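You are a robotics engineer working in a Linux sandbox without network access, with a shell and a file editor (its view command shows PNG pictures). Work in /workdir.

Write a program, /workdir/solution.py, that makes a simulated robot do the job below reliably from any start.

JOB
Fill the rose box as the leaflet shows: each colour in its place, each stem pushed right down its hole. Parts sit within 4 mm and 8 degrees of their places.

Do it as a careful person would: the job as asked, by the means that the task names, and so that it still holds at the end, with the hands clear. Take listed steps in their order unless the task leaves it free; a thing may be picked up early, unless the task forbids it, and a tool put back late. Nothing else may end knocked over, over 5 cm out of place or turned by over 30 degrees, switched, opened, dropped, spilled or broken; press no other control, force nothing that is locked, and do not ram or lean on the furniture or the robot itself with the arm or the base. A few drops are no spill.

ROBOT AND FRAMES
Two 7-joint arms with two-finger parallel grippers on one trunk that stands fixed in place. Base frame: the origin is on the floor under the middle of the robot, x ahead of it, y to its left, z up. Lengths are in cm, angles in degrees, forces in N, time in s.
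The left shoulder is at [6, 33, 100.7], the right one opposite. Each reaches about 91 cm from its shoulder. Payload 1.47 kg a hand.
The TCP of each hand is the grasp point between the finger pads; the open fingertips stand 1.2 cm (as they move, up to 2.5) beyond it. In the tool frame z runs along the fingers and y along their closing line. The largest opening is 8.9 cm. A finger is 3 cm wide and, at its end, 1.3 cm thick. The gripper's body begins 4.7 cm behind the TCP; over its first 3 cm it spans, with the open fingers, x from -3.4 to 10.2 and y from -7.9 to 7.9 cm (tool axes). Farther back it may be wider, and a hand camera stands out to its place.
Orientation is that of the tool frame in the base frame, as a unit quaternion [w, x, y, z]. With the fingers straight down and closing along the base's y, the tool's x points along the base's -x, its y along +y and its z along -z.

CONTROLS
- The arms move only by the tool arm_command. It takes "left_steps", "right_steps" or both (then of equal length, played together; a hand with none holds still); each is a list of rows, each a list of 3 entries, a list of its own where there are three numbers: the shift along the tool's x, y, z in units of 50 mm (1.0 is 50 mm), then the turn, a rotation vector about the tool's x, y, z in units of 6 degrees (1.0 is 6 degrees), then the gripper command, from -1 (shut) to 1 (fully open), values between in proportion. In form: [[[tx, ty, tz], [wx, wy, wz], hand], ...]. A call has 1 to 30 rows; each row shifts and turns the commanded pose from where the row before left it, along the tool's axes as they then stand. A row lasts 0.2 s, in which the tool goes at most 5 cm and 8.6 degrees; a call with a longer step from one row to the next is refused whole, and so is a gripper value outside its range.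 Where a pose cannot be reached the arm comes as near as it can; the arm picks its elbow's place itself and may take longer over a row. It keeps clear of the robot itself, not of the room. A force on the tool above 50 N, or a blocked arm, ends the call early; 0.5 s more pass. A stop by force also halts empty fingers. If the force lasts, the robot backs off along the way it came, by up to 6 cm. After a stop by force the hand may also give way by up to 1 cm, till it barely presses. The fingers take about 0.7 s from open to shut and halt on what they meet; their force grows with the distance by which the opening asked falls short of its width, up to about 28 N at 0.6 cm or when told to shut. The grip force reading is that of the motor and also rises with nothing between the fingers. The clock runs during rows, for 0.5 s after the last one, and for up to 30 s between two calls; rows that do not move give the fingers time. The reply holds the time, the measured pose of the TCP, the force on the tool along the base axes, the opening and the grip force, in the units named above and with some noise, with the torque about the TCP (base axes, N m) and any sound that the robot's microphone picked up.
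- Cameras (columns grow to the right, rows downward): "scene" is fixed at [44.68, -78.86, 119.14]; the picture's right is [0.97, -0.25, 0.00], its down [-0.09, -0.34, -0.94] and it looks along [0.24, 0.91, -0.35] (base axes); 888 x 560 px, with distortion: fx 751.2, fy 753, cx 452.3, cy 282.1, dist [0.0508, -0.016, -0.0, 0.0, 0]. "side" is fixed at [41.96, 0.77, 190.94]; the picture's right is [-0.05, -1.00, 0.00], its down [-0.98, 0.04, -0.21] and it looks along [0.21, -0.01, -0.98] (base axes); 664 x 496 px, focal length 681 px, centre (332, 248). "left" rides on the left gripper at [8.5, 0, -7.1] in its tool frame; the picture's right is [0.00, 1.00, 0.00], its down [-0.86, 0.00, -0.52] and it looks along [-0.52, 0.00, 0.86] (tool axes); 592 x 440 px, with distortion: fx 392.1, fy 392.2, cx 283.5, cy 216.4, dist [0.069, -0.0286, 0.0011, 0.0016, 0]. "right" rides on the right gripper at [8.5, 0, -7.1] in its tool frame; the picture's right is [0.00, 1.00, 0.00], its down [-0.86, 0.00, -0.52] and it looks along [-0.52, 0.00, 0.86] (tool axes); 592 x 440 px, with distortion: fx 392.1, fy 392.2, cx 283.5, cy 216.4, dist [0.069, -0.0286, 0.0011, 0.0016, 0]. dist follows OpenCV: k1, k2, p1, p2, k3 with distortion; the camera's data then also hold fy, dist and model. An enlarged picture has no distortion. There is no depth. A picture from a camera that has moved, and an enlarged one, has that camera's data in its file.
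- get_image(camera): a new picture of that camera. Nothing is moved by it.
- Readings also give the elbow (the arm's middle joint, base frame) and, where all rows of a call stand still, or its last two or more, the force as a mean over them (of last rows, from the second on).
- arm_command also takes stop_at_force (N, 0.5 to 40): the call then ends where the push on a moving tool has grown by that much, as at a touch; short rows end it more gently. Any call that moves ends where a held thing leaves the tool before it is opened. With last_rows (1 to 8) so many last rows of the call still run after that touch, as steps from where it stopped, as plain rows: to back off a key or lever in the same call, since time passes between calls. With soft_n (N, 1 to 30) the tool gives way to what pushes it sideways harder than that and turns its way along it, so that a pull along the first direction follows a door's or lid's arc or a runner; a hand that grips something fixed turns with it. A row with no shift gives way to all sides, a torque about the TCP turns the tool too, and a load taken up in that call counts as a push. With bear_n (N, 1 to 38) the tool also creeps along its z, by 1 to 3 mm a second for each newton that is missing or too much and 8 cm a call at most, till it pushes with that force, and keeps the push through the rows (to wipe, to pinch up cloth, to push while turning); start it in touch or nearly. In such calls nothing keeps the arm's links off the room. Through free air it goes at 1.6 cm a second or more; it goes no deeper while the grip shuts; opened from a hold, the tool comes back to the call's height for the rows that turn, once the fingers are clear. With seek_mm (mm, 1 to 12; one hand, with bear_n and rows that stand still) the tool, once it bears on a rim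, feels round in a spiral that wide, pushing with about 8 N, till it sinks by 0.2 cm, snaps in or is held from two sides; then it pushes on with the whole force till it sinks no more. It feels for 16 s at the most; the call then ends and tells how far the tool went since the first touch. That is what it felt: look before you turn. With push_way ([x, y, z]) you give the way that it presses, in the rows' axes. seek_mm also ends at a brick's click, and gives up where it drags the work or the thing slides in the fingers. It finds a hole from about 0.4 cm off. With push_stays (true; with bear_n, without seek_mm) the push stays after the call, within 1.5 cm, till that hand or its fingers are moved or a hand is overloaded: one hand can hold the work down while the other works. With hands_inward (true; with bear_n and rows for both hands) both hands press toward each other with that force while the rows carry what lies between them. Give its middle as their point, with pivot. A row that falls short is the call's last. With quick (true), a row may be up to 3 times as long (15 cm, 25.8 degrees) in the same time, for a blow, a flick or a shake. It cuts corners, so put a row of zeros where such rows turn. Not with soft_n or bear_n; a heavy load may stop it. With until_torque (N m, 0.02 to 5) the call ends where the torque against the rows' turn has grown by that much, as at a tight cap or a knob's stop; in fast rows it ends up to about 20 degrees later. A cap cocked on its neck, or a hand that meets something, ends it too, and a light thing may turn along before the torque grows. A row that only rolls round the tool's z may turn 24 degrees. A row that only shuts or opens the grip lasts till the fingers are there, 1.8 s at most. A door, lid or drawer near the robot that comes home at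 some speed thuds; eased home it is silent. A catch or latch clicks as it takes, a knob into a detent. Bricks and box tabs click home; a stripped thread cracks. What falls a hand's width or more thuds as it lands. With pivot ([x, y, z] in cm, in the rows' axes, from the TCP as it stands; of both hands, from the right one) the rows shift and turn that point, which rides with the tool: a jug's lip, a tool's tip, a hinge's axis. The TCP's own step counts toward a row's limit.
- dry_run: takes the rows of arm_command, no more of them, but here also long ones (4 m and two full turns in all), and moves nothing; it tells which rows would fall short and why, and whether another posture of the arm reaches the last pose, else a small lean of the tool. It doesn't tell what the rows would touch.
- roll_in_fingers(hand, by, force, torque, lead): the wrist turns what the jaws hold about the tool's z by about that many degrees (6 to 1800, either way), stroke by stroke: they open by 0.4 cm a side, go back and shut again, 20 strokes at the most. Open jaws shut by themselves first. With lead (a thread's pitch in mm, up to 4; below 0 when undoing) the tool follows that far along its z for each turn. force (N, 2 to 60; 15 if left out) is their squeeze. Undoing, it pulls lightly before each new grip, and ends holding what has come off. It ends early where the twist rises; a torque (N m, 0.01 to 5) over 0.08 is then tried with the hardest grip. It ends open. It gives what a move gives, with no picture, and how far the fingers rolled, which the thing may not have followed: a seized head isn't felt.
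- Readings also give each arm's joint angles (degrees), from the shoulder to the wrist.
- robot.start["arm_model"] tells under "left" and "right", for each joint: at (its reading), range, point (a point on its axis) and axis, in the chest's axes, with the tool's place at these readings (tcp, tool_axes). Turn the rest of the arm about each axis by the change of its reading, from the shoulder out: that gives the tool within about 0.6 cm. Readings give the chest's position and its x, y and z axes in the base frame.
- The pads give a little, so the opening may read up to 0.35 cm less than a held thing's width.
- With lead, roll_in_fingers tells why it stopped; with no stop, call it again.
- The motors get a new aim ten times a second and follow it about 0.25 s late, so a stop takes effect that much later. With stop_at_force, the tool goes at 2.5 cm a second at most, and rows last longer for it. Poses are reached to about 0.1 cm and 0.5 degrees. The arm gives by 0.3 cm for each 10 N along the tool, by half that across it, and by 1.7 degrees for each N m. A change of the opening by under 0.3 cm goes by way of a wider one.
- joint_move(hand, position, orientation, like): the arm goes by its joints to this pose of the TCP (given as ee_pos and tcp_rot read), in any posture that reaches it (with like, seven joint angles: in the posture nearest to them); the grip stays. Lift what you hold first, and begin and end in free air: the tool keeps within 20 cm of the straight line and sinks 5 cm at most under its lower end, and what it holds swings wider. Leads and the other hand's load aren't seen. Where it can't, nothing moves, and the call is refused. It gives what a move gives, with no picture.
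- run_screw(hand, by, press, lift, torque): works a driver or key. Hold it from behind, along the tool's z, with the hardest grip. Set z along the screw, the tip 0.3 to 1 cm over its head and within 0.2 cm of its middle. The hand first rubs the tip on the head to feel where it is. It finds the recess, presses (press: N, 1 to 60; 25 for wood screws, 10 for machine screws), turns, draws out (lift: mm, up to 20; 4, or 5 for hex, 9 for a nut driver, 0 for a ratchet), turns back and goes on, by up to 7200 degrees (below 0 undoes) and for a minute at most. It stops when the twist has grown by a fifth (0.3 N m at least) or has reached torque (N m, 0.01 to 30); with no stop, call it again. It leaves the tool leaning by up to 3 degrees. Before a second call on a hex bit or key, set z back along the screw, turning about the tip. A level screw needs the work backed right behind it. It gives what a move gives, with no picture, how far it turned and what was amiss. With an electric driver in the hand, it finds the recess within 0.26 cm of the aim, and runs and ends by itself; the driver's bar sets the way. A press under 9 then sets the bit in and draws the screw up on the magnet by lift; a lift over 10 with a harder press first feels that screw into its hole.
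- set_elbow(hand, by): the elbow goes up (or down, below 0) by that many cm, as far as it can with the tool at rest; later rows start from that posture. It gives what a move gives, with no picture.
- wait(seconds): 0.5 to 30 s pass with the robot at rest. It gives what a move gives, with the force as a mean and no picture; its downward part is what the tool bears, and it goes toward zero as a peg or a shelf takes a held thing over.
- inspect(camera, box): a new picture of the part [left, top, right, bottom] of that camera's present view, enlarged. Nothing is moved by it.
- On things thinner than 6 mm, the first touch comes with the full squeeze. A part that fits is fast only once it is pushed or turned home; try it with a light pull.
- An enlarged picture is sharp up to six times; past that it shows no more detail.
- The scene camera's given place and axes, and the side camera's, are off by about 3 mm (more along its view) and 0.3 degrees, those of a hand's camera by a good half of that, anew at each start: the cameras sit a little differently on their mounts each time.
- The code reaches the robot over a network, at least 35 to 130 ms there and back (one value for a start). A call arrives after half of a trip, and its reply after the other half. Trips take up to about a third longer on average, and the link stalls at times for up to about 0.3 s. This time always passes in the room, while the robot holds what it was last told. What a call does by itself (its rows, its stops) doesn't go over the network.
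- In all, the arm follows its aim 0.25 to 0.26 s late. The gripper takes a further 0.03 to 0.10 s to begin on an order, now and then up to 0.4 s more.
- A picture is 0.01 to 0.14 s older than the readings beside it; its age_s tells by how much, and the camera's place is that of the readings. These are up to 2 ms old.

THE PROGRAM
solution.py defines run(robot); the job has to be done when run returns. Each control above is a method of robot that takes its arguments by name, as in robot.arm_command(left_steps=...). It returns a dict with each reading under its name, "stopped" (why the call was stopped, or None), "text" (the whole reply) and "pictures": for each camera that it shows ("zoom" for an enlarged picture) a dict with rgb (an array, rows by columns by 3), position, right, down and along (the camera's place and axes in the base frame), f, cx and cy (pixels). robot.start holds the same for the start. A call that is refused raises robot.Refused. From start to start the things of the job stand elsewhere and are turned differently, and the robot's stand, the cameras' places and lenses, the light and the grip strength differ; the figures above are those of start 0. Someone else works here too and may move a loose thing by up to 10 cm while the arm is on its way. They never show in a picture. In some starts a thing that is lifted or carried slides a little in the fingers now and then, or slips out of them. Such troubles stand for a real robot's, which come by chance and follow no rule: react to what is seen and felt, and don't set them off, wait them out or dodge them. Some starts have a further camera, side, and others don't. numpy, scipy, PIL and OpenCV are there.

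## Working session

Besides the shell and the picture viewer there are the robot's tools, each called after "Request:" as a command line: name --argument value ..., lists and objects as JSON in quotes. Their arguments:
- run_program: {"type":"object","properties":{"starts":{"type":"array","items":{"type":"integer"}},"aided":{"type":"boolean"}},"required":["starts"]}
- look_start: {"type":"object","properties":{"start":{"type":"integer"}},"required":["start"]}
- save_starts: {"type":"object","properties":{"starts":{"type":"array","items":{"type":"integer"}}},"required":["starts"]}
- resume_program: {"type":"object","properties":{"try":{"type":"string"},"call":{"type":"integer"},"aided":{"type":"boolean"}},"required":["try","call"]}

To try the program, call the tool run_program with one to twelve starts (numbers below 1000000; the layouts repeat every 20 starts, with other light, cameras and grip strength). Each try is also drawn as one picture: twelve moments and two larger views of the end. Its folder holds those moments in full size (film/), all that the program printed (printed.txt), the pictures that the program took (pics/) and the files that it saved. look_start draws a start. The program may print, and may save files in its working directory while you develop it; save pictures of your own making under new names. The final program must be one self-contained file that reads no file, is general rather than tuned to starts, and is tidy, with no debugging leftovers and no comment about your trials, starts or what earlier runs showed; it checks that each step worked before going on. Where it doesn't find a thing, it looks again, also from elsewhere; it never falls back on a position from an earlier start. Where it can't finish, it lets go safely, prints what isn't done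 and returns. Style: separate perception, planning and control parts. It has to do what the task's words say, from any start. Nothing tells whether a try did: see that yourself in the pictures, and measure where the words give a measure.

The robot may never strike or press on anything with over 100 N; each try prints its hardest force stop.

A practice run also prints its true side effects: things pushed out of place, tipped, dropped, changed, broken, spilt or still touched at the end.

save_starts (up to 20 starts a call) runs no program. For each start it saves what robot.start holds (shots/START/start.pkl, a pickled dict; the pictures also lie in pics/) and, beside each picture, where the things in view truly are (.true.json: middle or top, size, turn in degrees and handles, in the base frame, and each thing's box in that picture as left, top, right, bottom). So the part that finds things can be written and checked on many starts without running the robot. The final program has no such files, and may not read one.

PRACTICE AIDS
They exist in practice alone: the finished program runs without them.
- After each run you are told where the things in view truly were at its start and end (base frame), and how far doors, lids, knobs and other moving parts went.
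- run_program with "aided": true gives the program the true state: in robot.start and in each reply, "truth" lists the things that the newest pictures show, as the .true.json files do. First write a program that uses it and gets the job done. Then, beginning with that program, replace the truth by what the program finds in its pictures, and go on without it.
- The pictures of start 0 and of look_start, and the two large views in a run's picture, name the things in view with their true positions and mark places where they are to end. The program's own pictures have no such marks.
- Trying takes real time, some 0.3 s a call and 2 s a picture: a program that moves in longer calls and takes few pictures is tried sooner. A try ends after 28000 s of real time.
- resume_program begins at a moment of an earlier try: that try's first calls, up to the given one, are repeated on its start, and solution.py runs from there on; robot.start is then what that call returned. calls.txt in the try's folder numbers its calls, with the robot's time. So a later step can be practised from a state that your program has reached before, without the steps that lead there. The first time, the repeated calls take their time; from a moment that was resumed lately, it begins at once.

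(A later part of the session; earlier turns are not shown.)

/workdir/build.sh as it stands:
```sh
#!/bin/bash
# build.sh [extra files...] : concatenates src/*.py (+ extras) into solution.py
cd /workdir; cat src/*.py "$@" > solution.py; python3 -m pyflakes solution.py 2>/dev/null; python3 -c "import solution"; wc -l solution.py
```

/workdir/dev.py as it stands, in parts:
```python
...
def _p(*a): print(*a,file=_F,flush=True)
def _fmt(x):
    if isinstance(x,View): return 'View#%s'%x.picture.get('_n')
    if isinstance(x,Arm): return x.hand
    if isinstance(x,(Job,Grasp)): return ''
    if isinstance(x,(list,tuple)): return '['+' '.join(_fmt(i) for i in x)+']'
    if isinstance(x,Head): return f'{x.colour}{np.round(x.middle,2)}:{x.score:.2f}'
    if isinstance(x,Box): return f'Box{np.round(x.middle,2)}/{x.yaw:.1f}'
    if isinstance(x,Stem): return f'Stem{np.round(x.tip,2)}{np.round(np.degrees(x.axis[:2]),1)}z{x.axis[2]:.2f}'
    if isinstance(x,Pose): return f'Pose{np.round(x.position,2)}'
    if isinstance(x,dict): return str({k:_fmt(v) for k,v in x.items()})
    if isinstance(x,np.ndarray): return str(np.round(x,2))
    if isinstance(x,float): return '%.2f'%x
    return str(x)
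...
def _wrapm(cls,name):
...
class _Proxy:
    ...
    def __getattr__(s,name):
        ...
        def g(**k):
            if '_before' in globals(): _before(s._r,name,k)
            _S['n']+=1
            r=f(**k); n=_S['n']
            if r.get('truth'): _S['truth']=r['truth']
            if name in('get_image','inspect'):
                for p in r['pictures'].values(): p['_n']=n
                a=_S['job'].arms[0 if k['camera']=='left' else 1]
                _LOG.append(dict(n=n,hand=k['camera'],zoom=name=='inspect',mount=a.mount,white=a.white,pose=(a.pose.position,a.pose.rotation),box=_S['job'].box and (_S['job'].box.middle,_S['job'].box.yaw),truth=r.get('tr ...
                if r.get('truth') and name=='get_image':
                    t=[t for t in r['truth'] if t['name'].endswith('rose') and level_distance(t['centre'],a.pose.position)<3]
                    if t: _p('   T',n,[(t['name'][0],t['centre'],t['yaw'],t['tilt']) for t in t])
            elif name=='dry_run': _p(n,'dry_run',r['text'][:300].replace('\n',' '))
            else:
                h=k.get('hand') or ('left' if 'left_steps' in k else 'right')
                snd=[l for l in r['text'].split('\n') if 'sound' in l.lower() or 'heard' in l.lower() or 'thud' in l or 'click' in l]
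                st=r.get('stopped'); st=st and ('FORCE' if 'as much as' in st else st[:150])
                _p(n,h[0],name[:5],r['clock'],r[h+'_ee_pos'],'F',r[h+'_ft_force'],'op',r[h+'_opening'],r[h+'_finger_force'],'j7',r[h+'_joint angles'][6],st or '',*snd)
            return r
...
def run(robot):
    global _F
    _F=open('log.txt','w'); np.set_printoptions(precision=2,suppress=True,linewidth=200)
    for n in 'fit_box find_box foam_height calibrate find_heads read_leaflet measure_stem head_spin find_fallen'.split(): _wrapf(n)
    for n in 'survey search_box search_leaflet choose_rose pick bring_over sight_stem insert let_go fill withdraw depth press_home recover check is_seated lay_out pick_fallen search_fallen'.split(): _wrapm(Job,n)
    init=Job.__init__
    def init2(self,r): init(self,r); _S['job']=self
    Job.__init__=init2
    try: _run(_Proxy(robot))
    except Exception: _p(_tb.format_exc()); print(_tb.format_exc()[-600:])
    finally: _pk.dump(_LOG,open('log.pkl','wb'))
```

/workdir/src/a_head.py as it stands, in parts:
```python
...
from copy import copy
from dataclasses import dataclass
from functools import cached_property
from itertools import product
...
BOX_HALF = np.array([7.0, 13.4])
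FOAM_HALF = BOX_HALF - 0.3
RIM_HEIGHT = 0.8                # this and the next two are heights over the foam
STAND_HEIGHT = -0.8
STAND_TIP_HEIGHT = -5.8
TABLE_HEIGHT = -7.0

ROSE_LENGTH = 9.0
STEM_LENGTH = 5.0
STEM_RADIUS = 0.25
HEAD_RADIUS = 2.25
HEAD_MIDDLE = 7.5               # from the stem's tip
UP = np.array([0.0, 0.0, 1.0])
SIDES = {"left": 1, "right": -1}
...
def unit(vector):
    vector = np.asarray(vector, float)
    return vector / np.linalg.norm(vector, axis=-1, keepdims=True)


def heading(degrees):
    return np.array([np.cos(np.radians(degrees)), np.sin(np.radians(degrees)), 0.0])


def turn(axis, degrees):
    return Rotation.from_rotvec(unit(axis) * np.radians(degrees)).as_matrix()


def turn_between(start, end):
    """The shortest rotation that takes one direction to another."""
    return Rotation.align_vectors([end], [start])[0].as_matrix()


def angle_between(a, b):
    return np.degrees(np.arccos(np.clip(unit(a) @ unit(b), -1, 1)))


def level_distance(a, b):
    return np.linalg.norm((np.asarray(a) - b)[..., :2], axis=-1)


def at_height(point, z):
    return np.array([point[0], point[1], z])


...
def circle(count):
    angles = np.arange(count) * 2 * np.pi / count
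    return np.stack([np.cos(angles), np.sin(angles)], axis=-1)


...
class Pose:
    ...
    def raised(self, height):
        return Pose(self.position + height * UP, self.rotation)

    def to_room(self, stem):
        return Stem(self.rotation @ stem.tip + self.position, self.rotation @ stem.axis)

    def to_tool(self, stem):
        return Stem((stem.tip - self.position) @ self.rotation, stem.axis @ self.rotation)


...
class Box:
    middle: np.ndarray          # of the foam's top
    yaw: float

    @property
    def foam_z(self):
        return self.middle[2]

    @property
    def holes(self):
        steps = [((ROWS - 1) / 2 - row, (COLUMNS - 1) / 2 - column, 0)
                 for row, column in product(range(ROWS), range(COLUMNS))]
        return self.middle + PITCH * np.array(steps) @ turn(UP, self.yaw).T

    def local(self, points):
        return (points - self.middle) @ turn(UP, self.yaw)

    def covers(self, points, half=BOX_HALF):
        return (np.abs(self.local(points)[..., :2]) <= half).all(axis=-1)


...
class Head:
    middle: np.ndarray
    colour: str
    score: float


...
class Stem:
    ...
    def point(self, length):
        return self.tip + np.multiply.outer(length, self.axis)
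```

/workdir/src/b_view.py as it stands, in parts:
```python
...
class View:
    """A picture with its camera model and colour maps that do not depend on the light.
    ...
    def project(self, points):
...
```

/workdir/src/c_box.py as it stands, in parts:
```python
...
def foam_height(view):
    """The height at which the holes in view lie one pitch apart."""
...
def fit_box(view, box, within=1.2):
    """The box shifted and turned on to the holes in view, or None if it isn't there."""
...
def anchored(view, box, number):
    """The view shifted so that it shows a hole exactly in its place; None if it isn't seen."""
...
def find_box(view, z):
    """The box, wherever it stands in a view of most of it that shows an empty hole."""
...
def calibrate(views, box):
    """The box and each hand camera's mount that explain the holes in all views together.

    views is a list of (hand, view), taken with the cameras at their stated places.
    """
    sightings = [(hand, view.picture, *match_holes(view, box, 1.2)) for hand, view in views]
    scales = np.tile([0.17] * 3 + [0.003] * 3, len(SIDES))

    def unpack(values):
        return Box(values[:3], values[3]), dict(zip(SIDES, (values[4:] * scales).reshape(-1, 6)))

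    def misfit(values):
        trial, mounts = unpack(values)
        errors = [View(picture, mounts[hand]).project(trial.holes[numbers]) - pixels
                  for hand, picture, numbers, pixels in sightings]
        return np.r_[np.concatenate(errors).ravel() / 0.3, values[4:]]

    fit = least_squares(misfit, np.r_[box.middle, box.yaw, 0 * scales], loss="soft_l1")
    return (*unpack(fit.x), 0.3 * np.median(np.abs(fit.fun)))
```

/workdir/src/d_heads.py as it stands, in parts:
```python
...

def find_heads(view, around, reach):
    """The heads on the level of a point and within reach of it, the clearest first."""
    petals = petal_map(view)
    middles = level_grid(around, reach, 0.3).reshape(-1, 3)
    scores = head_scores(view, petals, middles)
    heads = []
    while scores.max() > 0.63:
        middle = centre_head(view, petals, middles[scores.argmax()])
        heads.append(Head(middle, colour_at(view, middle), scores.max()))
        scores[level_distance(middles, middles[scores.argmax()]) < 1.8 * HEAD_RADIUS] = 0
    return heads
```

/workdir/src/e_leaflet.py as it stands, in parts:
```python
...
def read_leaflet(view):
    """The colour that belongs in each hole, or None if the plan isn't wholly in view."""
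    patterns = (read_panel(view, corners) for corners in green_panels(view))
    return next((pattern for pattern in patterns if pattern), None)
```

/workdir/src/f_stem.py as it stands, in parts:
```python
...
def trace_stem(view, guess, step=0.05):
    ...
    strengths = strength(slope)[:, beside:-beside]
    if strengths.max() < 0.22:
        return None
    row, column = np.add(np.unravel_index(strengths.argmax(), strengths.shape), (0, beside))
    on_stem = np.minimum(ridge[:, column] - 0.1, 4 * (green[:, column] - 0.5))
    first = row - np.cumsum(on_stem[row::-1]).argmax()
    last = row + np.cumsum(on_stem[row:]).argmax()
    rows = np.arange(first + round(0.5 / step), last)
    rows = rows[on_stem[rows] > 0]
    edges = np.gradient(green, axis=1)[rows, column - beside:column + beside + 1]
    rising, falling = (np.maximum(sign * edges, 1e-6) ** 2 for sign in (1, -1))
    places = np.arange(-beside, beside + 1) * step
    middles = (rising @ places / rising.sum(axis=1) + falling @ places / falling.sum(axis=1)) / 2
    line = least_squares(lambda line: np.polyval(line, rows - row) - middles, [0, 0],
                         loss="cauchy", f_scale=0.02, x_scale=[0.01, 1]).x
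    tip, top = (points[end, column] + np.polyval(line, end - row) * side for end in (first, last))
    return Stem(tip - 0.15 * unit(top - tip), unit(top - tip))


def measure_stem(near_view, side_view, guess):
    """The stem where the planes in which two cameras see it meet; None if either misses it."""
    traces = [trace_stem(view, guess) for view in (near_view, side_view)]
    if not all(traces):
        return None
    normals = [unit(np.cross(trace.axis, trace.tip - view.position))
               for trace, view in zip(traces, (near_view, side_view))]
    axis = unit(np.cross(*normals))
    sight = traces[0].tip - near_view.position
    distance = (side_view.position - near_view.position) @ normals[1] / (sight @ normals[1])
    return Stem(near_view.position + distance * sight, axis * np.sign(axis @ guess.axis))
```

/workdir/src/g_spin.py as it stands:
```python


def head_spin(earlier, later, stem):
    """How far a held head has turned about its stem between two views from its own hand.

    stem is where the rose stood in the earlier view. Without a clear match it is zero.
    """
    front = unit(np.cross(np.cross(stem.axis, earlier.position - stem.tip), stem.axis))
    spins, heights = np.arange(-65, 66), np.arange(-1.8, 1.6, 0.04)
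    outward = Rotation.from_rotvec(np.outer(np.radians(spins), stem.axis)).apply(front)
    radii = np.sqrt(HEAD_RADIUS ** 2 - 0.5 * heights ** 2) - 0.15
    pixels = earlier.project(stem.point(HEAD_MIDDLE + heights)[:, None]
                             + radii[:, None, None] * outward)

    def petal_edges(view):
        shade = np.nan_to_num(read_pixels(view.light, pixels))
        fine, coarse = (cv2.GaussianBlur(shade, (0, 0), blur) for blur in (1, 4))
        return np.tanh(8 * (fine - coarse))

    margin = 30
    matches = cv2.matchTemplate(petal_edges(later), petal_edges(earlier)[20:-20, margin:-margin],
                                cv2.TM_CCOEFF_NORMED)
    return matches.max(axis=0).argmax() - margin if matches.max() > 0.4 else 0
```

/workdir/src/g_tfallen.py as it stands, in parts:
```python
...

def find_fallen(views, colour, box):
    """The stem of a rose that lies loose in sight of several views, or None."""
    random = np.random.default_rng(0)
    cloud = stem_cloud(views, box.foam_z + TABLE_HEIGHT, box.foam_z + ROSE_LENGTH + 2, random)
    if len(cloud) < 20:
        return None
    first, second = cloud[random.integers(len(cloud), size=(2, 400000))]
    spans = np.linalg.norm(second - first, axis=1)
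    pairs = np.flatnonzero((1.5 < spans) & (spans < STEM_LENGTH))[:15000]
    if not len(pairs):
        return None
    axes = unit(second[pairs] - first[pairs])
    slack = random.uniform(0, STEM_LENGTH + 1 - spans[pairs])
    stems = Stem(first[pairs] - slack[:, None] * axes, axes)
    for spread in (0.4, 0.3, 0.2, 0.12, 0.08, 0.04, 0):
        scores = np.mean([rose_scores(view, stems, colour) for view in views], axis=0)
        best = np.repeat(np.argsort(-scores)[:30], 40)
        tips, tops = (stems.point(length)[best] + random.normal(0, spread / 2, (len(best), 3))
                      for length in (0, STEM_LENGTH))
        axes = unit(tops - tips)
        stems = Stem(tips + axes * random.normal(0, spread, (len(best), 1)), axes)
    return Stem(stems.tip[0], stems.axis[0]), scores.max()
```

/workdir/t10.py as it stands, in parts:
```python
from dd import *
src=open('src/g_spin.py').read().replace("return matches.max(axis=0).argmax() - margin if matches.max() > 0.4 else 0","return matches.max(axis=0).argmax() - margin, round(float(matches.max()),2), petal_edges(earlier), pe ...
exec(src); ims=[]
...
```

```bash
cd /workdir && cp -r src src_v1 && python3 - <<'E'
import re
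def sub(f,a,b,c=1):
    s=open(f).read(); assert a in s,(f,a); open(f,'w').write(s.replace(a,b,c))
f='src/a_head.py'
sub(f,'from dataclasses import dataclass\n','from dataclasses import dataclass, field\n')
sub(f,'''STAND_TIP_HEIGHT = -5.8
TABLE_HEIGHT = -7.0
''','''STAND_TIP_HEIGHT = -5.8
BOARD_HEIGHT = -6.2
TABLE_HEIGHT = -7.0
''')
sub(f,'''RIM_HEIGHT = 0.8                # this and the next two are heights over the foam''','''RIM_HEIGHT = 0.8                # heights are measured from the foam's top''')
sub(f,'''    def to_room(self, stem):
        return Stem(self.rotation''','''    def at_height(self, z):
        return Pose(at_height(self.position, z), self.rotation)

    def backed(self, distance):
        return Pose(self.position - distance * self.rotation[:, 2], self.rotation)

    def to_room(self, stem):
        return Stem(self.rotation''')
sub(f,'''    def local(self, points):
        return (points - self.middle) @ turn(UP, self.yaw)

    def covers(self, points, half=BOX_HALF):
        return (np.abs(self.local(points)[..., :2]) <= half).all(axis=-1)
''','''    @property
    def seats(self):
        """The middles of the heads once their stems are home."""
        return self.holes + (HEAD_MIDDLE - STEM_LENGTH) * UP

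    def local(self, points):
        return (points - self.middle) @ turn(UP, self.yaw)

    def covers(self, points, half=BOX_HALF):
        return (np.abs(self.local(points)[..., :2]) <= half).all(axis=-1)
''')
sub(f,'''        return self.tip + np.multiply.outer(length, self.axis)
''','''        return self.tip + np.multiply.outer(length, self.axis)


''')
f='src/b_view.py'
s=open(f).read().rstrip('\n')+'\n\n\n'; open(f,'w').write(s)
f='src/c_box.py'
sub(f,'''    return (*unpack(fit.x), 0.3 * np.median(np.abs(fit.fun)))''','''    return unpack(fit.x)''')
s=open(f).read().rstrip('\n')+'\n'; open(f,'w').write(s)
f='src/d_heads.py'
sub(f,'def find_heads(view, around, reach):','def find_heads(view, around, reach, least=0.63):')
sub(f,'scores.max() > 0.63','scores.max() > least')
open(f,'a').write('''

def seated_head(view, box, number):
    """The head of the rose that is down in a hole; None if the hole shows no such rose."""
    seat = box.seats[number]
    heads = find_heads(view, seat, 1.2, least=0.45)
    if heads and level_distance(heads[0].middle, seat) < 0.7:
        return heads[0]
    return None
''')
f='src/f_stem.py'
sub(f,'''    rows = rows[on_stem[rows] > 0]
''','''    rows = rows[on_stem[rows] > 0]
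    if len(rows) * step < 1:
        return None
''')
sub(f,'''    axis = unit(np.cross(*normals))
    sight = traces[0].tip - near_view.position
    distance = (side_view.position - near_view.position) @ normals[1] / (sight @ normals[1])
    return Stem(near_view.position + distance * sight, axis * np.sign(axis @ guess.axis))
''','''    axis, sight = np.cross(*normals), traces[0].tip - near_view.position
    if min(abs(axis @ guess.axis), abs(unit(sight) @ normals[1])) < 0.15:
        return None
    distance = (side_view.position - near_view.position) @ normals[1] / (sight @ normals[1])
    stem = Stem(near_view.position + distance * sight, unit(axis * (axis @ guess.axis)))
    return stem if np.linalg.norm(stem.tip - guess.tip) < 5 else None
''')
f='src/g_spin.py'
sub(f,'def head_spin(earlier, later, stem):','def head_spin(earlier, stem, later):')
f='src/g_tfallen.py'
sub(f,'def find_fallen(views, colour, box):','def find_fallen(views, colour, box, least):')
sub(f,'''    return Stem(stems.tip[0], stems.axis[0]), scores.max()''','''    return Stem(stems.tip[0], stems.axis[0]) if scores.max() > least else None''')
E
cat > src/h_plan.py <<'E'


# --------------------------------------------------------------------------------------------
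# Planning: where to look and how to carry
# --------------------------------------------------------------------------------------------

FILLING_ORDER = (1, 0, 2, 3, 6, 7, 5, 4)    # the far row first, as in the leaflet
HAND_YAW = 47                   # the fingers close diagonally, between the neighbouring heads
HAND_LEAN = 15
GRIP_LENGTH = 9.2               # from the stem's tip to the TCP
VIEW_LIFT = 9.0                 # of the TCP over its grip, to look at a head
SAFE_HEIGHT = 19.0              # of the TCP, to move and turn freely
CARRY_HEIGHT = 6.0              # of a held stem's tip, to pass over heads
HOVER_HEIGHT = 2.0
APPROACH_OPENING, RELEASE_OPENING, PINCH_OPENING, WIDEST = 6.0, 5.6, 2.4, 8.9


@dataclass
class Scene:
    """What is known about the things on the table."""

    box: Box
    first_box: Box              # as it stood between the stands at the start
    pattern: tuple = ()
    stock: list = field(default_factory=list)       # the heads of the roses that stand ready
    stand_holes: list = field(default_factory=list)
    open_holes: list = field(default_factory=lambda: list(FILLING_ORDER))

    def side_of(self, point):
        return 1 if point[1] > self.box.middle[1] else -1

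    @property
    def heads(self):
        seated = np.delete(self.box.seats, self.open_holes, axis=0)
        return [*seated, *(head.middle for head in self.stock)]

    def carry_height(self, start, goal):
        """How high a held stem's tip travels: low, unless a head is or may be in the way."""
        path = np.linspace(start, goal, 50)
        clear = all(level_distance(path, head).min() > HEAD_RADIUS + 1 for head in self.heads)
        all_known = len(self.stock) + 1 >= len(self.open_holes)
        return HOVER_HEIGHT if clear and all_known else CARRY_HEIGHT

    def clearance(self, points, floor):
        """The least height of points over a floor and over the box, stands and heads on it."""
        z = self.box.foam_z
        heights = np.full(len(points), floor)
        for hole in self.stand_holes:
            heights[level_distance(points, hole) < 3.8] = z + STAND_HEIGHT
        heights[self.box.covers(points, BOX_HALF + 0.3)] = z + RIM_HEIGHT
        heights[self.box.covers(points, FOAM_HALF - 0.3)] = z
        for head in self.heads:
            under = level_distance(points, head) < HEAD_RADIUS + 0.3
            heights[under] = head[2] + ROSE_LENGTH - HEAD_MIDDLE
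        return np.min(points[:, 2] - heights)


def pointing(yaw, lean):
    """The fingers down, then leaning toward a heading; the camera follows behind them."""
    return turn(UP, yaw) @ turn([0, 1, 0], -lean) @ np.diag([-1.0, 1.0, -1.0])


def side_pose(side, origin, x, y, z, yaw=HAND_YAW, lean=HAND_LEAN):
    """A pose given for the left hand, mirrored for the right one."""
    return Pose(origin + np.array([x, side * y, z], float), pointing(-side * yaw, lean))


def rest_pose(side):
    return side_pose(side, 0, 50, 30, 103)


def box_search_poses(side):
    return [side_pose(side, 0, *place) for place in
            [(60, 10, 102), (62, 8, 110, HAND_YAW, 10), (52, 10, 106), (66, 4, 106), (60, 20, 108)]]


def calibration_poses(side, box):
    return [side_pose(side, box.middle, *place) for place in
            [(-3.5, 8, 19, 90, 0), (-7.5, 10, 21), (-1.5, 18, 19, 35, 30)]]


def leaflet_poses(side, box):
    return [side_pose(side, box.middle, *place) for place in
            [(-3, 20, 22, 35, 35), (-8, 14, 22, 35, 40), (-3, 26, 22, 50, 40)]]


def stand_poses(side, box):
    return [side_pose(side, box.middle, *place, lean=5) for place in
            [(-5.5, 26, 21), (-5.5, 28, 28), (-13, 32, 24), (1, 32, 24), (-10, 20, 24)]]


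def half_box_pose(side, box):
    return side_pose(side, box.middle, -1, 7.5, 16, lean=5)


def watch_pose(side, box, number, attempt=0):
    """From here a hand's camera looks at a hole that the other hand works on."""
    aside = max(7, side * (box.holes[number] - box.middle)[1] + 10.2)
    return side_pose(side, box.middle, -13.4 - attempt, aside, 13.5 + attempt, lean=35)


def working_rotation(side, yaw):
    """The hand's orientation at a thing turned by yaw, as far as the wrist follows it."""
    return pointing(-side * np.clip(HAND_YAW - side * yaw, 36, 100), HAND_LEAN)


def grip_pose(side, middle, yaw):
    return Pose(middle + (GRIP_LENGTH - HEAD_MIDDLE) * UP, working_rotation(side, yaw))


def upright_pose(held, rotation, tip):
    """The pose nearest to an orientation in which the held stem stands upright on a point."""
    rotation = turn_between(rotation @ held.axis, UP) @ rotation
    return Pose(tip - rotation @ held.tip, rotation)


# --------------------------------------------------------------------------------------------
# Planning: fetching back a fallen rose
# --------------------------------------------------------------------------------------------

SHOULDER = np.array([6.0, 33.0, 100.7])
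ARM_LENGTH, WRIST_OFFSET, TOOL_LENGTH = 64.9, 7.6, 24.7
READY_JOINTS = [10, 0, -10, 90, 0, 70]
PINCH_LENGTH = 2.3              # from the stem's tip to where the fingers pinch it
TAKER_LEAN = 28                 # of the fingers against the stem, as they take a head over


def from_shoulder(side, pose):
    """The way from the shoulder to the wrist's last joint, in the tool's axes."""
    return (pose.backed(TOOL_LENGTH).position - SHOULDER * [1, side, 1]) @ pose.rotation


def spare_reach(side, pose):
    x, y, z = from_shoulder(side, pose)
    return ARM_LENGTH - np.hypot(np.hypot(x, y) - WRIST_OFFSET, z)


def posture(side, pose):
    """Joint angles near to those that give a pose with the elbow up."""
    x, y, _ = from_shoulder(side, pose)
    return [*READY_JOINTS, float(np.clip(side * np.degrees(np.arctan2(y, x)), -165, 165))]


def search_spots(place):
    """Spots that cover the table as far as the arms reach, the nearest to a place first."""
    spots = [np.array([x, side * y, place[2]]) for side in SIDES.values() for x, y in
             [(46, 10), (46, 32), (46, 54), (66, 10), (66, 32), (66, 54), (82, 14), (82, 38)]]
    return sorted(spots, key=lambda spot: level_distance(spot, place))


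def spot_poses(side, spot, box):
    """Three poses that show a spot from far enough apart to judge its depth."""
    return [side_pose(side, at_height(spot, box.foam_z), *place)
            for place in [(-1.5, 1.5, 15), (-10, 2, 15), (-2, 10, 15)]]


def hand_outline(opening):
    """Points on the fingers and, with a margin, on the body and wrist; in the tool's frame."""
    fingers = [(x, side * (opening / 2 + thickness * share), z)
               for z, thickness in [(2.4, 1.3), (0, 1.8), (-2, 3.5)]
               for x, side, share in product((-1.5, 0, 1.5), (-1, 1), (0, 0.5, 1))]
    body = product(np.linspace(-3.4, 10.2, 8), np.linspace(-7.9, 7.9, 9), (-3.9, -8))
    wrist = [(*point, z) for point in 6 * circle(16) for z in (-12, -17, -22)]
    return np.array([*fingers, *body, *wrist])


def fallen_grips(stem):
    """Poses and openings to grip a rose by its head or stem, the camera toward its tip."""
    for lean, yaw in [(0, 0), *product(range(8, 57, 8), range(0, 360, 20))]:
        fingers = pointing(yaw, lean)[:, 2]
        angle = angle_between(fingers, stem.axis)
        if 35 < angle < 110:
            position, opening = stem.point(PINCH_LENGTH) - 1.7 * fingers, PINCH_OPENING
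        elif 147 < angle < 168:
            position, opening = stem.point(HEAD_MIDDLE) - 1.3 * fingers, APPROACH_OPENING
        else:
            continue
        closing = unit(np.cross(stem.axis, fingers))
        yield Pose(position, np.c_[np.cross(closing, fingers), closing, fingers]), opening


def plan_fallen_grips(stem, scene):
    """The sides, poses and openings of the grips that are free and in reach, the best first."""
    z = scene.box.foam_z
    floor = np.clip(stem.point(HEAD_MIDDLE)[2] - HEAD_RADIUS, z + TABLE_HEIGHT, z + BOARD_HEIGHT)
    ranked = []
    for (grip, opening), side in product(fallen_grips(stem), SIDES.values()):
        outline = hand_outline(opening) @ grip.rotation.T
        room = min(scene.clearance(outline + grip.backed(way).position, floor) for way in (0, 2, 4))
        reach = min(spare_reach(side, pose) for pose in (grip, grip.at_height(z + SAFE_HEIGHT)))
        if room > -0.2 and reach > 0.5:
            merit = (min(room, 0.7) + min(reach, 6) / 10 - grip.rotation[2, 2]
                     + 0.3 * (opening == APPROACH_OPENING) - (abs(posture(side, grip)[6]) > 160) / 2)
            ranked.append((merit, side, grip, opening))
    return [choice[1:] for choice in sorted(ranked, key=lambda choice: -choice[0])]


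def handover_poses(side, held, box):
    """The hands lean toward each other: one holds a rose by its stem, one takes its head."""
    lean = (180 - angle_between(held.axis, [0, 0, 1]) + TAKER_LEAN) / 2
    head = np.array([box.middle[0] - 19, -2.5 * side, box.foam_z + SAFE_HEIGHT])
    giving, taking = pointing(-90 * side, lean), pointing(90 * side, lean)
    return Pose(head - giving @ held.point(HEAD_MIDDLE), giving), Pose(head, taking).backed(0.9)
E
cat > src/i_arm.py <<'E'


# --------------------------------------------------------------------------------------------
# Control: one arm
# --------------------------------------------------------------------------------------------

ROW_SHIFT, ROW_TURN, MOST_ROWS = 5.0, 6.0, 30
TOUCH_FORCE, PUSH_FORCE = 5, 12


class Arm:
    """An arm with its gripper and camera. aim is the pose that its next rows start from."""

    def __init__(self, robot, hand):
        self.robot, self.hand, self.side = robot, hand, SIDES[hand]
        self.mount, self.white = np.zeros(6), None
        self.grip = 1.0
        self.held = None        # the stem of the gripped rose, in the tool's frame
        self.refuge = None      # the pose in which that rose can be put down again
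        self._read(robot.start)
        self.aim = self.pose

    def _read(self, reply):
        rotation = Rotation.from_quat(np.roll(reply[f"{self.hand}_tcp_rot"], -1)).as_matrix()
        self.pose = Pose(np.array(reply[f"{self.hand}_ee_pos"], float), rotation)
        self.force = np.array(reply[f"{self.hand}_ft_force"], float)
        self.opening = reply[f"{self.hand}_opening"]
        self.stopped = reply.get("stopped")

    def _play(self, rows, **options):
        self._read(self.robot.arm_command(**{f"{self.hand}_steps": rows}, **options))

    def _still(self):
        return [[[0, 0, 0], [0, 0, 0], self.grip]]

    def _rows(self, goal, step):
        shift = goal.position - self.aim.position
        spin = Rotation.from_matrix(self.aim.rotation.T @ goal.rotation).as_rotvec(degrees=True)
        count = int(max(np.linalg.norm(shift) / step, np.linalg.norm(spin) / 8)) + 1
        turned = Rotation.from_rotvec(np.outer(np.arange(count) / count, spin), degrees=True)
        shifts = turned.inv().apply(shift @ self.aim.rotation) / count / ROW_SHIFT
        return [[row.tolist(), (spin / count / ROW_TURN).tolist(), self.grip] for row in shifts]

    def move(self, goal, step=4.0, force=None):
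        """Go straight to a pose, gently and only up to a force if given. True if it got there."""
        distance = np.linalg.norm(goal.position - self.aim.position)
        rows = self._rows(goal, 0.5 if force else step) + self._still()
        for first in range(0, len(rows), MOST_ROWS):
            self._play(rows[first:first + MOST_ROWS], **({"stop_at_force": force} if force else {}))
            if self.stopped:
                break
        error = self.pose.position - goal.position
        if self.stopped or np.linalg.norm(error) > 1.5:
            self.aim = self.pose
            return False
        # Each move lands with its own scatter, so only a share of the error is taken as drift.
        share = 0 if np.linalg.norm(self.force) > 2 else 0.45 if distance < 5 else 0.15
        self.aim = Pose(goal.position + share * error, goal.rotation)
        return True

    def swing(self, goal):
        """Go to a pose by the joints, through free air. True if it got there."""
        quaternion = np.roll(Rotation.from_matrix(goal.rotation).as_quat(), 1)
        try:
            self._read(self.robot.joint_move(
                hand=self.hand, position=goal.position.tolist(), orientation=quaternion.tolist(),
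                like=posture(self.side, goal)))
        except self.robot.Refused:
            return False
        self.aim = self.pose if self.stopped else goal
        return not self.stopped

    def rise(self, z):
        if self.aim.position[2] < z:
            self.move(self.aim.at_height(z), step=2)

    def retire(self):
        """Go up and then to the resting pose, out of the other arm's way."""
        rest = rest_pose(self.side)
        if np.linalg.norm(self.aim.position - rest.position) > 1:
            self.rise(rest.position[2] - 3)
            if not self.swing(rest):
                self.move(rest)

    def set_opening(self, width, wait=True):
        self.grip = float(np.clip(2 * width / WIDEST - 1, -1, 1))
        if wait:
            self._play(self._still())

    def take(self, stem, refuge):
        """Shut the fingers on a rose that lies along a stem."""
        self.set_opening(0)
        self.held, self.refuge = self.pose.to_tool(stem), refuge

    @property
    def holds(self):
        return self.grip == -1 and self.opening > 0.1

    @property
    def holds_head(self):
        return self.holds and abs(self.opening - 2 * HEAD_RADIUS) < 1.0

    @property
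    def stem(self):
        return self.pose.to_room(self.held)

    def look(self):
        picture = self.robot.get_image(camera=self.hand)["pictures"][self.hand]
        view = View(picture, self.mount, self.white)
        self.white = view.white
        return view

    def look_from(self, pose):
        self.move(pose)
        return self.look()

    def look_closely(self, point):
        """An enlarged view round a point; the whole view if the point is at or past its edge."""
        view = self.look()
        size = np.array(view.rgb.shape[1::-1])
        middle = view.project(point)
        if not np.all((0 < middle) & (middle < size)):
            return view
        corner = np.clip(middle - size / 6, 0, size * 2 / 3)
        box = np.r_[corner, corner + size / 3].astype(int).tolist()
        return View(self.robot.inspect(camera=self.hand, box=box)["pictures"]["zoom"],
                    self.mount, self.white)
E
cat > src/j_job.py <<'E'


# --------------------------------------------------------------------------------------------
# Control: looking round
# --------------------------------------------------------------------------------------------

class Trouble(Exception):
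    """A step did not work."""


class Scout:
    """Moves the hands' cameras about to find the things and keep the scene up to date."""

    def __init__(self, arms):
        self.arms = arms
        self.scene = None

    def survey(self):
        for arm in self.arms.values():
            arm.retire()
        box = self.search_box(self.arms.values())
        views = []
        for arm in sorted(self.arms.values(), key=lambda arm: abs(arm.aim.position[1])):
            poses = calibration_poses(arm.side, box) + stand_poses(arm.side, box)[:1]
            views += [(arm.hand, arm.look_from(pose)) for pose in poses]
        box, mounts = calibrate(views, box)
        self.scene = Scene(box, box)
        for arm in self.arms.values():
            arm.mount = mounts[arm.hand]
            self.count_stand(arm, arm.look())
        self.scene.stand_holes = [head.middle for head in self.scene.stock]
        self.scene.pattern = self.search_leaflet([view for _, view in views])
        return self.scene

    def search_box(self, arms):
        for poses in zip(*(box_search_poses(arm.side) for arm in arms)):
            for arm, pose in zip(arms, poses):
                view = arm.look_from(pose)
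                z = self.scene.box.foam_z if self.scene else foam_height(view)
                box = z and find_box(view, z)
                if box:
                    return box
                arm.retire()
        raise Trouble("the box was not found")

    def search_leaflet(self, views):
        readings = [read_leaflet(view) for view in views]
        for arm in self.arms.values():
            for pose in leaflet_poses(arm.side, self.scene.box):
                if not any(readings):
                    readings.append(read_leaflet(arm.look_from(pose)))
                    arm.retire()
        if not any(readings):
            raise Trouble("the leaflet could not be read")
        return Counter(tuple(reading) for reading in readings if reading).most_common(1)[0][0]

    def count_stand(self, arm, view):
        """Note anew the roses that stand beside the box on an arm's side."""
        scene = self.scene

        def beside_box(head):
            return scene.side_of(head.middle) == arm.side and not scene.box.covers(head.middle)

        around = at_height(arm.pose.position + 4 * heading(-arm.side * HAND_YAW),
                           scene.box.foam_z + STAND_TIP_HEIGHT + HEAD_MIDDLE)
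        scene.stock = ([head for head in scene.stock if not beside_box(head)]
                       + [head for head in find_heads(view, around, 16) if beside_box(head)])

    def count_all(self):
        """Note anew the roses in the stands and in the box's open holes."""
        scene = self.scene
        scene.stock = []
        for arm in self.arms.values():
            self.arms[-arm.side].retire()
            view = arm.look_from(half_box_pose(arm.side, scene.box))
            scene.box = fit_box(view, scene.box) or scene.box
            heads = [seated_head(view, scene.box, number) for number in scene.open_holes
                     if scene.side_of(scene.box.holes[number]) == arm.side]
            scene.stock += filter(None, heads)
            self.count_stand(arm, arm.look_from(stand_poses(arm.side, scene.first_box)[0]))

    def choose_rose(self, number):
        """The nearest rose of a hole's colour, looking again if none is known on its side."""
        scene = self.scene
        hole = scene.box.holes[number]
        for side in (scene.side_of(hole), -scene.side_of(hole)):
            for pose in [None] + stand_poses(side, scene.first_box):
                if pose:
                    self.count_stand(self.arms[side], self.arms[side].look_from(pose))
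                heads = [head for head in scene.stock if head.colour == scene.pattern[number]
                         and scene.side_of(head.middle) == side]
                if heads:
                    return min(heads, key=lambda head: level_distance(head.middle, hole))
        return None

    def look_for_fallen(self, spot, colour):
        """The stem of a loose rose near a spot, checked by a second look straight at it."""
        for least in (0.35, 0.55):
            arm = self.arms[self.scene.side_of(spot)]
            self.arms[-arm.side].retire()
            views = [arm.look_from(pose) for pose in spot_poses(arm.side, spot, self.scene.box)]
            stem = find_fallen(views, colour, self.scene.box, least)
            if not stem:
                return None
            spot = stem.point(STEM_LENGTH / 2)
        return stem

    def search_lost(self, place, colour):
        """The stem of a rose that got away; None if it stands in a hole or is not found."""
        stem = self.look_for_fallen(place, colour)
        if not stem:
            self.count_all()
        for spot in search_spots(place):
            if stem or len(self.scene.stock) >= len(self.scene.open_holes):
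                break
            stem = self.look_for_fallen(spot, colour)
        return stem


# --------------------------------------------------------------------------------------------
# Control: the job
# --------------------------------------------------------------------------------------------

TRIES = 4
ATTEMPTS = 8
MOST_TWIST = 11                 # more would bring the fingers against the neighbouring heads


class Job:
    def __init__(self, arms):
        self.arms = arms
        self.scout = Scout(arms)
        self.scene = self.scout.survey()
        self.marks = {}         # by hole and side: a view of the first grip, and the stem in it
        self.lost_at = None     # where a rose got away

    def lost(self, place, what):
        self.lost_at = place
        return Trouble(what)

    def carry(self, arm, goal, step=3.0, force=None):
        arrived = arm.move(goal, step, force)
        self.check_hold(arm)
        return arrived

    def check_hold(self, arm):
        if not arm.holds:
            raise self.lost(arm.pose.position, "the rose slipped out of the fingers")

    def let_go(self, arm):
        arm.set_opening(RELEASE_OPENING if arm.opening > PINCH_OPENING else PINCH_OPENING)
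        arm.rise(self.scene.box.foam_z - STEM_LENGTH + GRIP_LENGTH + VIEW_LIFT)

    # ---- Picking

    def pick(self, head, number):
        """Grip a standing rose, with the other hand ready to watch. Gives the arm."""
        scene = self.scene
        arm = self.arms[scene.side_of(head.middle)]
        yaw = (scene.box if scene.box.covers(head.middle) else scene.first_box).yaw
        scene.stock = [other for other in scene.stock if other is not head]
        arm.set_opening(APPROACH_OPENING, wait=False)
        arm.move(grip_pose(arm.side, head.middle, yaw).raised(VIEW_LIFT))
        self.watch(arm, number)
        seen = find_heads(arm.look(), head.middle, 2.0, least=0.45)
        if not seen or seen[0].colour != head.colour:
            raise self.lost(head.middle, f"the {head.colour} rose is no longer where it stood")
        grip = grip_pose(arm.side, seen[0].middle, yaw)
        if (arm.move(grip.raised(4.5)) and arm.move(grip.raised(0.5), force=TOUCH_FORCE)
                and arm.move(grip)):
            arm.take(Stem(arm.pose.position - GRIP_LENGTH * UP, UP), refuge=grip)
        if not arm.holds_head:
            raise self.lost(head.middle, f"the {head.colour} rose could not be gripped")
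        if (number, arm.side) not in self.marks:
            self.marks[number, arm.side] = arm.look(), arm.stem
        return arm

    def watch(self, arm, number, attempt=0):
        watcher = self.arms[-arm.side]
        watcher.set_opening(WIDEST, wait=False)
        watcher.move(watch_pose(watcher.side, self.scene.box, number, attempt))

    # ---- Placing

    def tip_pose(self, arm, number, height):
        """The pose that holds the stem upright with its tip at a height over its hole."""
        box = self.scene.box
        return upright_pose(arm.held, working_rotation(arm.side, box.yaw),
                            box.holes[number] + height * UP)

    def depth(self, arm):
        return self.scene.box.foam_z - arm.stem.tip[2]

    def lift(self, arm, height):
        if height + self.depth(arm) > 0.3:
            self.carry(arm, arm.aim.raised(height + self.depth(arm)), step=1.5)

    def bring_over(self, arm, number):
        height = self.scene.carry_height(arm.stem.tip, self.scene.box.holes[number])
        self.lift(arm, height)
        self.carry(arm, self.tip_pose(arm, number, height))

    def follow_box(self, arm):
        """Take the rose aside while the other hand finds where the box stands now."""
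        self.lift(arm, CARRY_HEIGHT)
        self.carry(arm, Pose(rest_pose(arm.side).position, arm.aim.rotation))
        self.scene.box = self.scout.search_box([self.arms[-arm.side]])
        self.arms[-arm.side].retire()

    def sight_stem(self, arm, number):
        """Hold the stem close over its hole and measure how it lies in the fingers."""
        for _ in range(TRIES):
            goal = self.tip_pose(arm, number, HOVER_HEIGHT)
            if np.linalg.norm(goal.position - arm.aim.position) > 0.5:
                if not self.carry(arm, goal, force=TOUCH_FORCE):
                    return False
            near = arm.look()
            box = fit_box(near, self.scene.box)
            if not box:
                self.follow_box(arm)
                return False
            self.scene.box = box
            side = self.arms[-arm.side].look_closely(box.holes[number] + 3.5 * UP)
            guess = arm.stem
            stem = measure_stem(*(anchored(view, box, number) or view for view in (near, side)), guess)
            if not stem:
                self.carry(arm, arm.aim)
                return False
            arm.held = arm.pose.to_tool(stem)
            if np.linalg.norm(stem.tip - guess.tip) < 0.6 and angle_between(stem.axis, guess.axis) < 3:
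                return True
        return False

    def insert(self, arm, number):
        """Feel the stem into its hole. Tells whether it went in."""
        for height in (1.2, 0.7):
            self.carry(arm, self.tip_pose(arm, number, height))
        self.carry(arm, self.tip_pose(arm, number, -2), force=TOUCH_FORCE)
        return self.depth(arm) > 1.2

    def place(self, arm, number):
        """Get the held rose's stem into its hole, unless it stands there already."""
        if level_distance(arm.stem.tip, self.scene.box.holes[number]) < 1:
            return
        for attempt in range(TRIES):
            if attempt:
                self.watch(arm, number, attempt)
            self.bring_over(arm, number)
            if self.sight_stem(arm, number) and self.insert(arm, number):
                return
        raise Trouble("the stem did not find its hole")

    def push_home(self, arm, number):
        """Push the stem right down and turn back any spin. Tells whether both are done."""
        free = self.carry(arm, self.tip_pose(arm, number, -STEM_LENGTH - 1.5), force=PUSH_FORCE)
        home = not free and self.depth(arm) > STEM_LENGTH - 0.6
        spin = head_spin(*self.marks[number, arm.side], arm.look())
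        if abs(spin) > 2:
            twist = turn(UP, -np.clip(spin, -MOST_TWIST, MOST_TWIST))
            self.carry(arm, Pose(arm.aim.position, twist @ arm.aim.rotation))
        return home and abs(spin) <= MOST_TWIST

    def confirm(self, arm, number):
        """The head in a hole, as the hand sees it from above."""
        scene = self.scene
        view = arm.look()
        scene.box = fit_box(view, scene.box) or scene.box
        head = seated_head(view, scene.box, number)
        if not head or head.colour != scene.pattern[number]:
            raise self.lost(scene.box.seats[number], "the rose is not seen in its hole")
        return head

    # ---- A rose that got away

    def pick_fallen(self, stem):
        """Grip a loose rose wherever there is room, and lift it. Gives the arm."""
        safe = self.scene.box.foam_z + SAFE_HEIGHT
        for side, grip, opening in plan_fallen_grips(stem, self.scene)[:3 * TRIES]:
            arm = self.arms[side]
            self.arms[-side].retire()
            arm.set_opening(opening)
            arm.rise(safe)
            if arm.swing(grip.backed(4).at_height(safe)):
                break
        else:
            raise Trouble("the fallen rose is out of the fingers' reach")
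        if arm.move(grip.backed(4), force=TOUCH_FORCE) and not arm.move(grip, force=TOUCH_FORCE):
            arm.move(arm.aim.backed(0.2))
        if np.linalg.norm(arm.pose.position - grip.position) < 0.7:
            arm.take(stem, refuge=grip)
        if not arm.holds:
            raise self.lost(stem.tip, "the fallen rose could not be gripped")
        self.carry(arm, arm.aim.at_height(safe), step=1.5)
        return arm

    def hand_over(self, giver):
        """Let the other hand take by its head a rose that is held by its stem. Gives that arm."""
        taker, box = self.arms[-giver.side], self.scene.box
        giving, taking = handover_poses(giver.side, giver.held, box)
        taker.set_opening(WIDEST)
        ready = giver.swing(giving) and giver.move(giving)
        self.check_hold(giver)
        if (ready and taker.swing(taking.backed(9)) and taker.move(taking.backed(5))
                and taker.move(taking, force=TOUCH_FORCE)):
            floor = at_height(taking.position, box.foam_z + TABLE_HEIGHT)
            refuge = upright_pose(taking.to_tool(giver.stem), working_rotation(taker.side, 0), floor)
            taker.take(giver.stem, refuge)
        if not taker.holds_head:
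            taker.set_opening(WIDEST)
            taker.move(taker.aim.backed(9))
            raise self.lost(taking.position, "the other hand did not get the rose")
        giver.set_opening(PINCH_OPENING)
        giver.move(giver.aim.backed(9))
        giver.retire()
        return taker

    def recover(self, number):
        """Find the rose that got away and, if it has fallen over, stand it in its hole."""
        place, colour = self.lost_at, self.scene.pattern[number]
        self.lost_at = None
        stem = self.scout.search_lost(place, colour)
        if stem:
            arm = self.pick_fallen(stem)
            if not arm.holds_head:
                arm = self.hand_over(arm)
            rest = rest_pose(arm.side)
            arm.swing(upright_pose(arm.held, rest.rotation, rest.position - GRIP_LENGTH * UP))
            self.check_hold(arm)
            self.watch(arm, number)
            self.place(arm, number)
            self.let_go(arm)
            self.scene.stock.append(Head(self.scene.box.seats[number], colour))
        for arm in self.arms.values():
            arm.retire()

    def free_hands(self):
        """Put down a rose that is still held, and bring open hands up clear of everything."""
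        safe = self.scene.box.foam_z + SAFE_HEIGHT
        for arm in self.arms.values():
            if arm.holds:
                arm.rise(safe)
                self.arms[-arm.side].retire()
                if arm.swing(arm.refuge.at_height(safe)):
                    arm.move(arm.refuge.raised(-1), force=TOUCH_FORCE)
                self.lost_at = arm.pose.position
                self.let_go(arm)
            arm.rise(safe - 4)
            arm.set_opening(WIDEST)

    # ---- The whole

    def fill(self, number):
        """Work on a hole till its rose is home, starting afresh after each step that fails."""
        for _ in range(ATTEMPTS):
            try:
                if self.lost_at is not None:
                    self.recover(number)
                head = self.scout.choose_rose(number)
                if not head:
                    print(f"Hole {number + 1}: no {self.scene.pattern[number]} rose was found.")
                    break
                arm = self.pick(head, number)
                self.place(arm, number)
                done = self.push_home(arm, number)
                self.let_go(arm)
                head = self.confirm(arm, number)
                if done:
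                    return True
                self.scene.stock.append(head)
            except Trouble as trouble:
                print(f"Hole {number + 1}: {trouble}.")
                self.free_hands()
        return False

    def fill_all(self):
        """Gives the holes that are not done."""
        undone = []
        for number in FILLING_ORDER:
            if not self.fill(number):
                undone.append(number)
            self.lost_at = None
            self.scene.open_holes.remove(number)
            seat = self.scene.box.seats[number]
            self.scene.stock = [head for head in self.scene.stock
                                if level_distance(head.middle, seat) > HEAD_RADIUS]
        return undone


def run(robot):
    arms = {side: Arm(robot, hand) for hand, side in SIDES.items()}
    try:
        undone = Job(arms).fill_all()
    except Trouble as trouble:
        print(f"Not begun: {trouble}.")
        undone = FILLING_ORDER
    for arm in arms.values():
        arm.retire()
    if undone:
        print("Not done: holes", ", ".join(str(number + 1) for number in sorted(undone)))
    else:
        print("The box is filled.")
E
python3 - <<'E'
def sub(f,a,b,c=1):
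    s=open(f).read(); assert a in s,(f,a); open(f,'w').write(s.replace(a,b,c))
sub('/workdir/src/a_head.py','    score: float\n','    score: float = 1.0\n')
f='/workdir/dev.py'
sub(f,"isinstance(x,(Job,Grasp))","isinstance(x,(Job,Scout,Scene))")
sub(f,"a=_S['job'].arms[0 if k['camera']=='left' else 1]","a=_S['job'].arms[SIDES[k['camera']]]; sc=_S['job'].scene")
sub(f,"box=_S['job'].box and (_S['job'].box.middle,_S['job'].box.yaw)","box=sc and (sc.box.middle,sc.box.yaw)")
sub(f,"head_spin find_fallen'","head_spin find_fallen seated_head'")
sub(f,"""    for n in 'survey search_box search_leaflet choose_rose pick bring_over sight_stem insert let_go fill withdraw depth press_home recover check is_seated lay_out pick_fallen search_fallen'.split(): _wrapm(Job,n)
    init=Job.__init__
    def init2(self,r): init(self,r); _S['job']=self
    Job.__init__=init2
""","""    for n in 'survey search_box search_leaflet choose_rose count_all look_for_fallen search_lost'.split(): _wrapm(Scout,n)
    for n in 'pick bring_over follow_box sight_stem insert let_go fill push_home recover pick_fallen hand_over free_hands'.split(): _wrapm(Job,n)
    _wrapm(Scene,'carry_height')
    init=Scout.__init__
    def init2(self,r): init(self,r); _S['job']=self
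    Scout.__init__=init2
""")
sub(f,"            r=f(**k); n=_S['n']\n","            n=_S['n']\n            try: r=f(**k)\n            except s.Refused as e: _p(n,'REFUSED',name,e); raise\n")
sub(f,"'j7',r[h+'_joint angles'][6]","'j',r[h+'_joint angles'] if name=='joint_move' else r[h+'_joint angles'][6]")
E
./build.sh dev.py
```

```text
1485 solution.py
```

```bash
cd /workdir && cat > ed.py <<'E'
def sub(f,a,b,c=1):
    f=f if f.endswith('.py') else __import__('glob').glob('/workdir/src/'+f+'*')[0]
    s=open(f).read(); assert a in s,(f,a); assert c!=1 or s.count(a)==1,('many',f,a); open(f,'w').write(s.replace(a,b))
E
python3 - <<'E'
from ed import sub
sub('i_','''        """Shut the fingers on a rose that lies along a stem."""
        self.set_opening(0)
        self.held, self.refuge = self.pose.to_tool(stem), refuge
''','''        """Shut the fingers on a rose; they open again if what they meet has the wrong width."""
        before = self.opening
        self.set_opening(0)
        self.held, self.refuge = self.pose.to_tool(stem), refuge
        width = 2 * (HEAD_RADIUS if before > 2 * HEAD_RADIUS else STEM_RADIUS)
        if not self.holds or abs(self.opening - width) > 1:
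            self.set_opening(before)
''')
sub('i_','''    @property
    def holds_head(self):
        return self.holds and abs(self.opening - 2 * HEAD_RADIUS) < 1.0

''','')
sub('j_','''        if not arm.holds_head:
            raise self.lost(head''','''        if not arm.holds:
            raise self.lost(head''')
sub('j_','''        if not taker.holds_head:
            taker.set_opening(WIDEST)
''','''        if not taker.holds:
''')
sub('j_','''            if not arm.holds_head:
                arm = self.hand_over''','''            if arm.opening < PINCH_OPENING:
                arm = self.hand_over''')
E
./build.sh dev.py
```

```text
1484 solution.py
```

Request:
run_program --starts '[24,28,26]'

```text
start 24: the program ran to its end; ended at 267 s after 222 calls; force stops 0; side effects: none; picture: runs/014_start24/film.png
truly, at the start (base frame, cm): rose box middle [67.4, -1.1, 78.3], turned -90.0 degrees; red rose middle [63.3, -28.6, 79.7], turned -90.0 degrees; pink rose middle [63.5, 18.9, 79.7], turned -90.0 degrees; white rose middle [71.5, 18.9, 79.7], turned -90.0 degrees; pink rose middle [71.3, -21.1, 79.7], turned -90.0 degrees; pink rose middle [71.5, 26.4, 79.7], turned -90.0 degrees; white rose middle [63.3, -21.1, 79.7], turned -90.0 degrees; pink rose middle [71.3, -28.6, 79.7], turned -90.0 degrees; red rose middle [63.5, 26.4, 79.7], turned -90.0 degrees
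truly, at the end (base frame, cm): rose box middle [67.3, -1.1, 78.3], turned -90.0 degrees; red rose middle [64.1, -10.7, 80.5], turned -90.0 degrees; pink rose middle [70.6, 2.0, 80.5], turned -90.0 degrees; white rose middle [64.2, 2.1, 80.5], turned -89.0 degrees; pink rose middle [70.5, -10.7, 80.5], turned -91.0 degrees; pink rose middle [64.2, 8.5, 80.5], turned -89.0 degrees; white rose middle [70.5, -4.3, 80.5], turned -89.0 degrees; pink rose middle [64.1, -4.3, 80.5], turned -91.0 degrees; red rose middle [70.6, 8.5, 80.5], turned -89.0 degrees; flower stand middle [67.3, -24.8, 77.5], turned -90.0 degrees; flower stand middle [67.4, 22.6, 77.5], turned -89.0 degrees; rose box project board middle [67.4, -1.1, 74.4], turned -90.0 degrees
The box is filled.

start 28: the program ran to its end; ended at 316 s after 267 calls; force stops 0; side effects: none; picture: runs/014_start28/film.png
truly, at the start (base frame, cm): rose box middle [67.1, -0.6, 78.3], turned -92.0 degrees; red rose middle [62.1, -28.0, 79.7], turned -92.0 degrees; pink rose middle [63.7, 19.5, 79.7], turned -92.0 degrees; white rose middle [71.7, 19.2, 79.7], turned -92.0 degrees; pink rose middle [70.4, -20.7, 79.7], turned -92.0 degrees; pink rose middle [72.0, 26.7, 79.7], turned -92.0 degrees; white rose middle [62.4, -20.5, 79.7], turned -92.0 degrees; pink rose middle [70.1, -28.2, 79.7], turned -92.0 degrees; red rose middle [64.0, 27.0, 79.7], turned -92.0 degrees
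truly, at the end (base frame, cm): rose box middle [67.1, -0.7, 78.3], turned -92.0 degrees; red rose middle [63.6, -10.2, 80.5], turned -91.0 degrees; pink rose middle [70.4, 2.4, 80.5], turned -92.0 degrees; white rose middle [63.9, 2.6, 80.5], turned -88.0 degrees; pink rose middle [70.0, -10.4, 80.5], turned -91.0 degrees; pink rose middle [64.2, 8.9, 80.5], turned -92.0 degrees; white rose middle [70.2, -4.0, 80.5], turned -91.0 degrees; pink rose middle [63.7, -3.8, 80.5], turned -91.0 degrees; red rose middle [70.7, 8.8, 80.5], turned -92.0 degrees; flower stand middle [66.2, -24.3, 77.5], turned -92.0 degrees; flower stand middle [67.9, 23.1, 77.5], turned -92.0 degrees; rose box project board middle [67.1, -0.6, 74.4], turned -92.0 degrees
Hole 3: the rose is not seen in its hole.
The box is filled.

start 26: the program ran to its end; ended at 239 s after 197 calls; force stops 0; side effects: none; picture: runs/014_start26/film.png
truly, at the start (base frame, cm): rose box middle [64.8, 0.2, 78.3], turned -90.0 degrees; red rose middle [60.8, -27.3, 79.7], turned -90.0 degrees; pink rose middle [60.8, 20.2, 79.7], turned -90.0 degrees; white rose middle [68.8, 20.2, 79.7], turned -90.0 degrees; pink rose middle [68.8, -19.8, 79.7], turned -90.0 degrees; pink rose middle [68.8, 27.7, 79.7], turned -90.0 degrees; white rose middle [60.8, -19.8, 79.7], turned -90.0 degrees; pink rose middle [68.8, -27.3, 79.7], turned -90.0 degrees; red rose middle [60.8, 27.7, 79.7], turned -90.0 degrees
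truly, at the end (base frame, cm): rose box middle [64.8, 0.2, 78.3], turned -90.0 degrees; red rose middle [61.5, -9.4, 80.5], turned -90.0 degrees; pink rose middle [68.1, 3.4, 80.5], turned -94.0 degrees; white rose middle [61.6, 3.4, 80.5], turned -87.0 degrees; pink rose middle [68.0, -9.4, 80.5], turned -90.0 degrees; pink rose middle [61.6, 9.8, 80.5], turned -87.0 degrees; white rose middle [68.1, -3.0, 80.5], turned -90.0 degrees; pink rose middle [61.6, -3.0, 80.5], turned -90.0 degrees; red rose middle [68.1, 9.8, 80.5], turned -89.0 degrees; flower stand middle [64.8, 23.9, 77.5], turned -90.0 degrees; flower stand middle [64.8, -23.6, 77.5], turned -90.0 degrees; rose box project board middle [64.8, 0.2, 74.4], turned -90.0 degrees
The box is filled.
```

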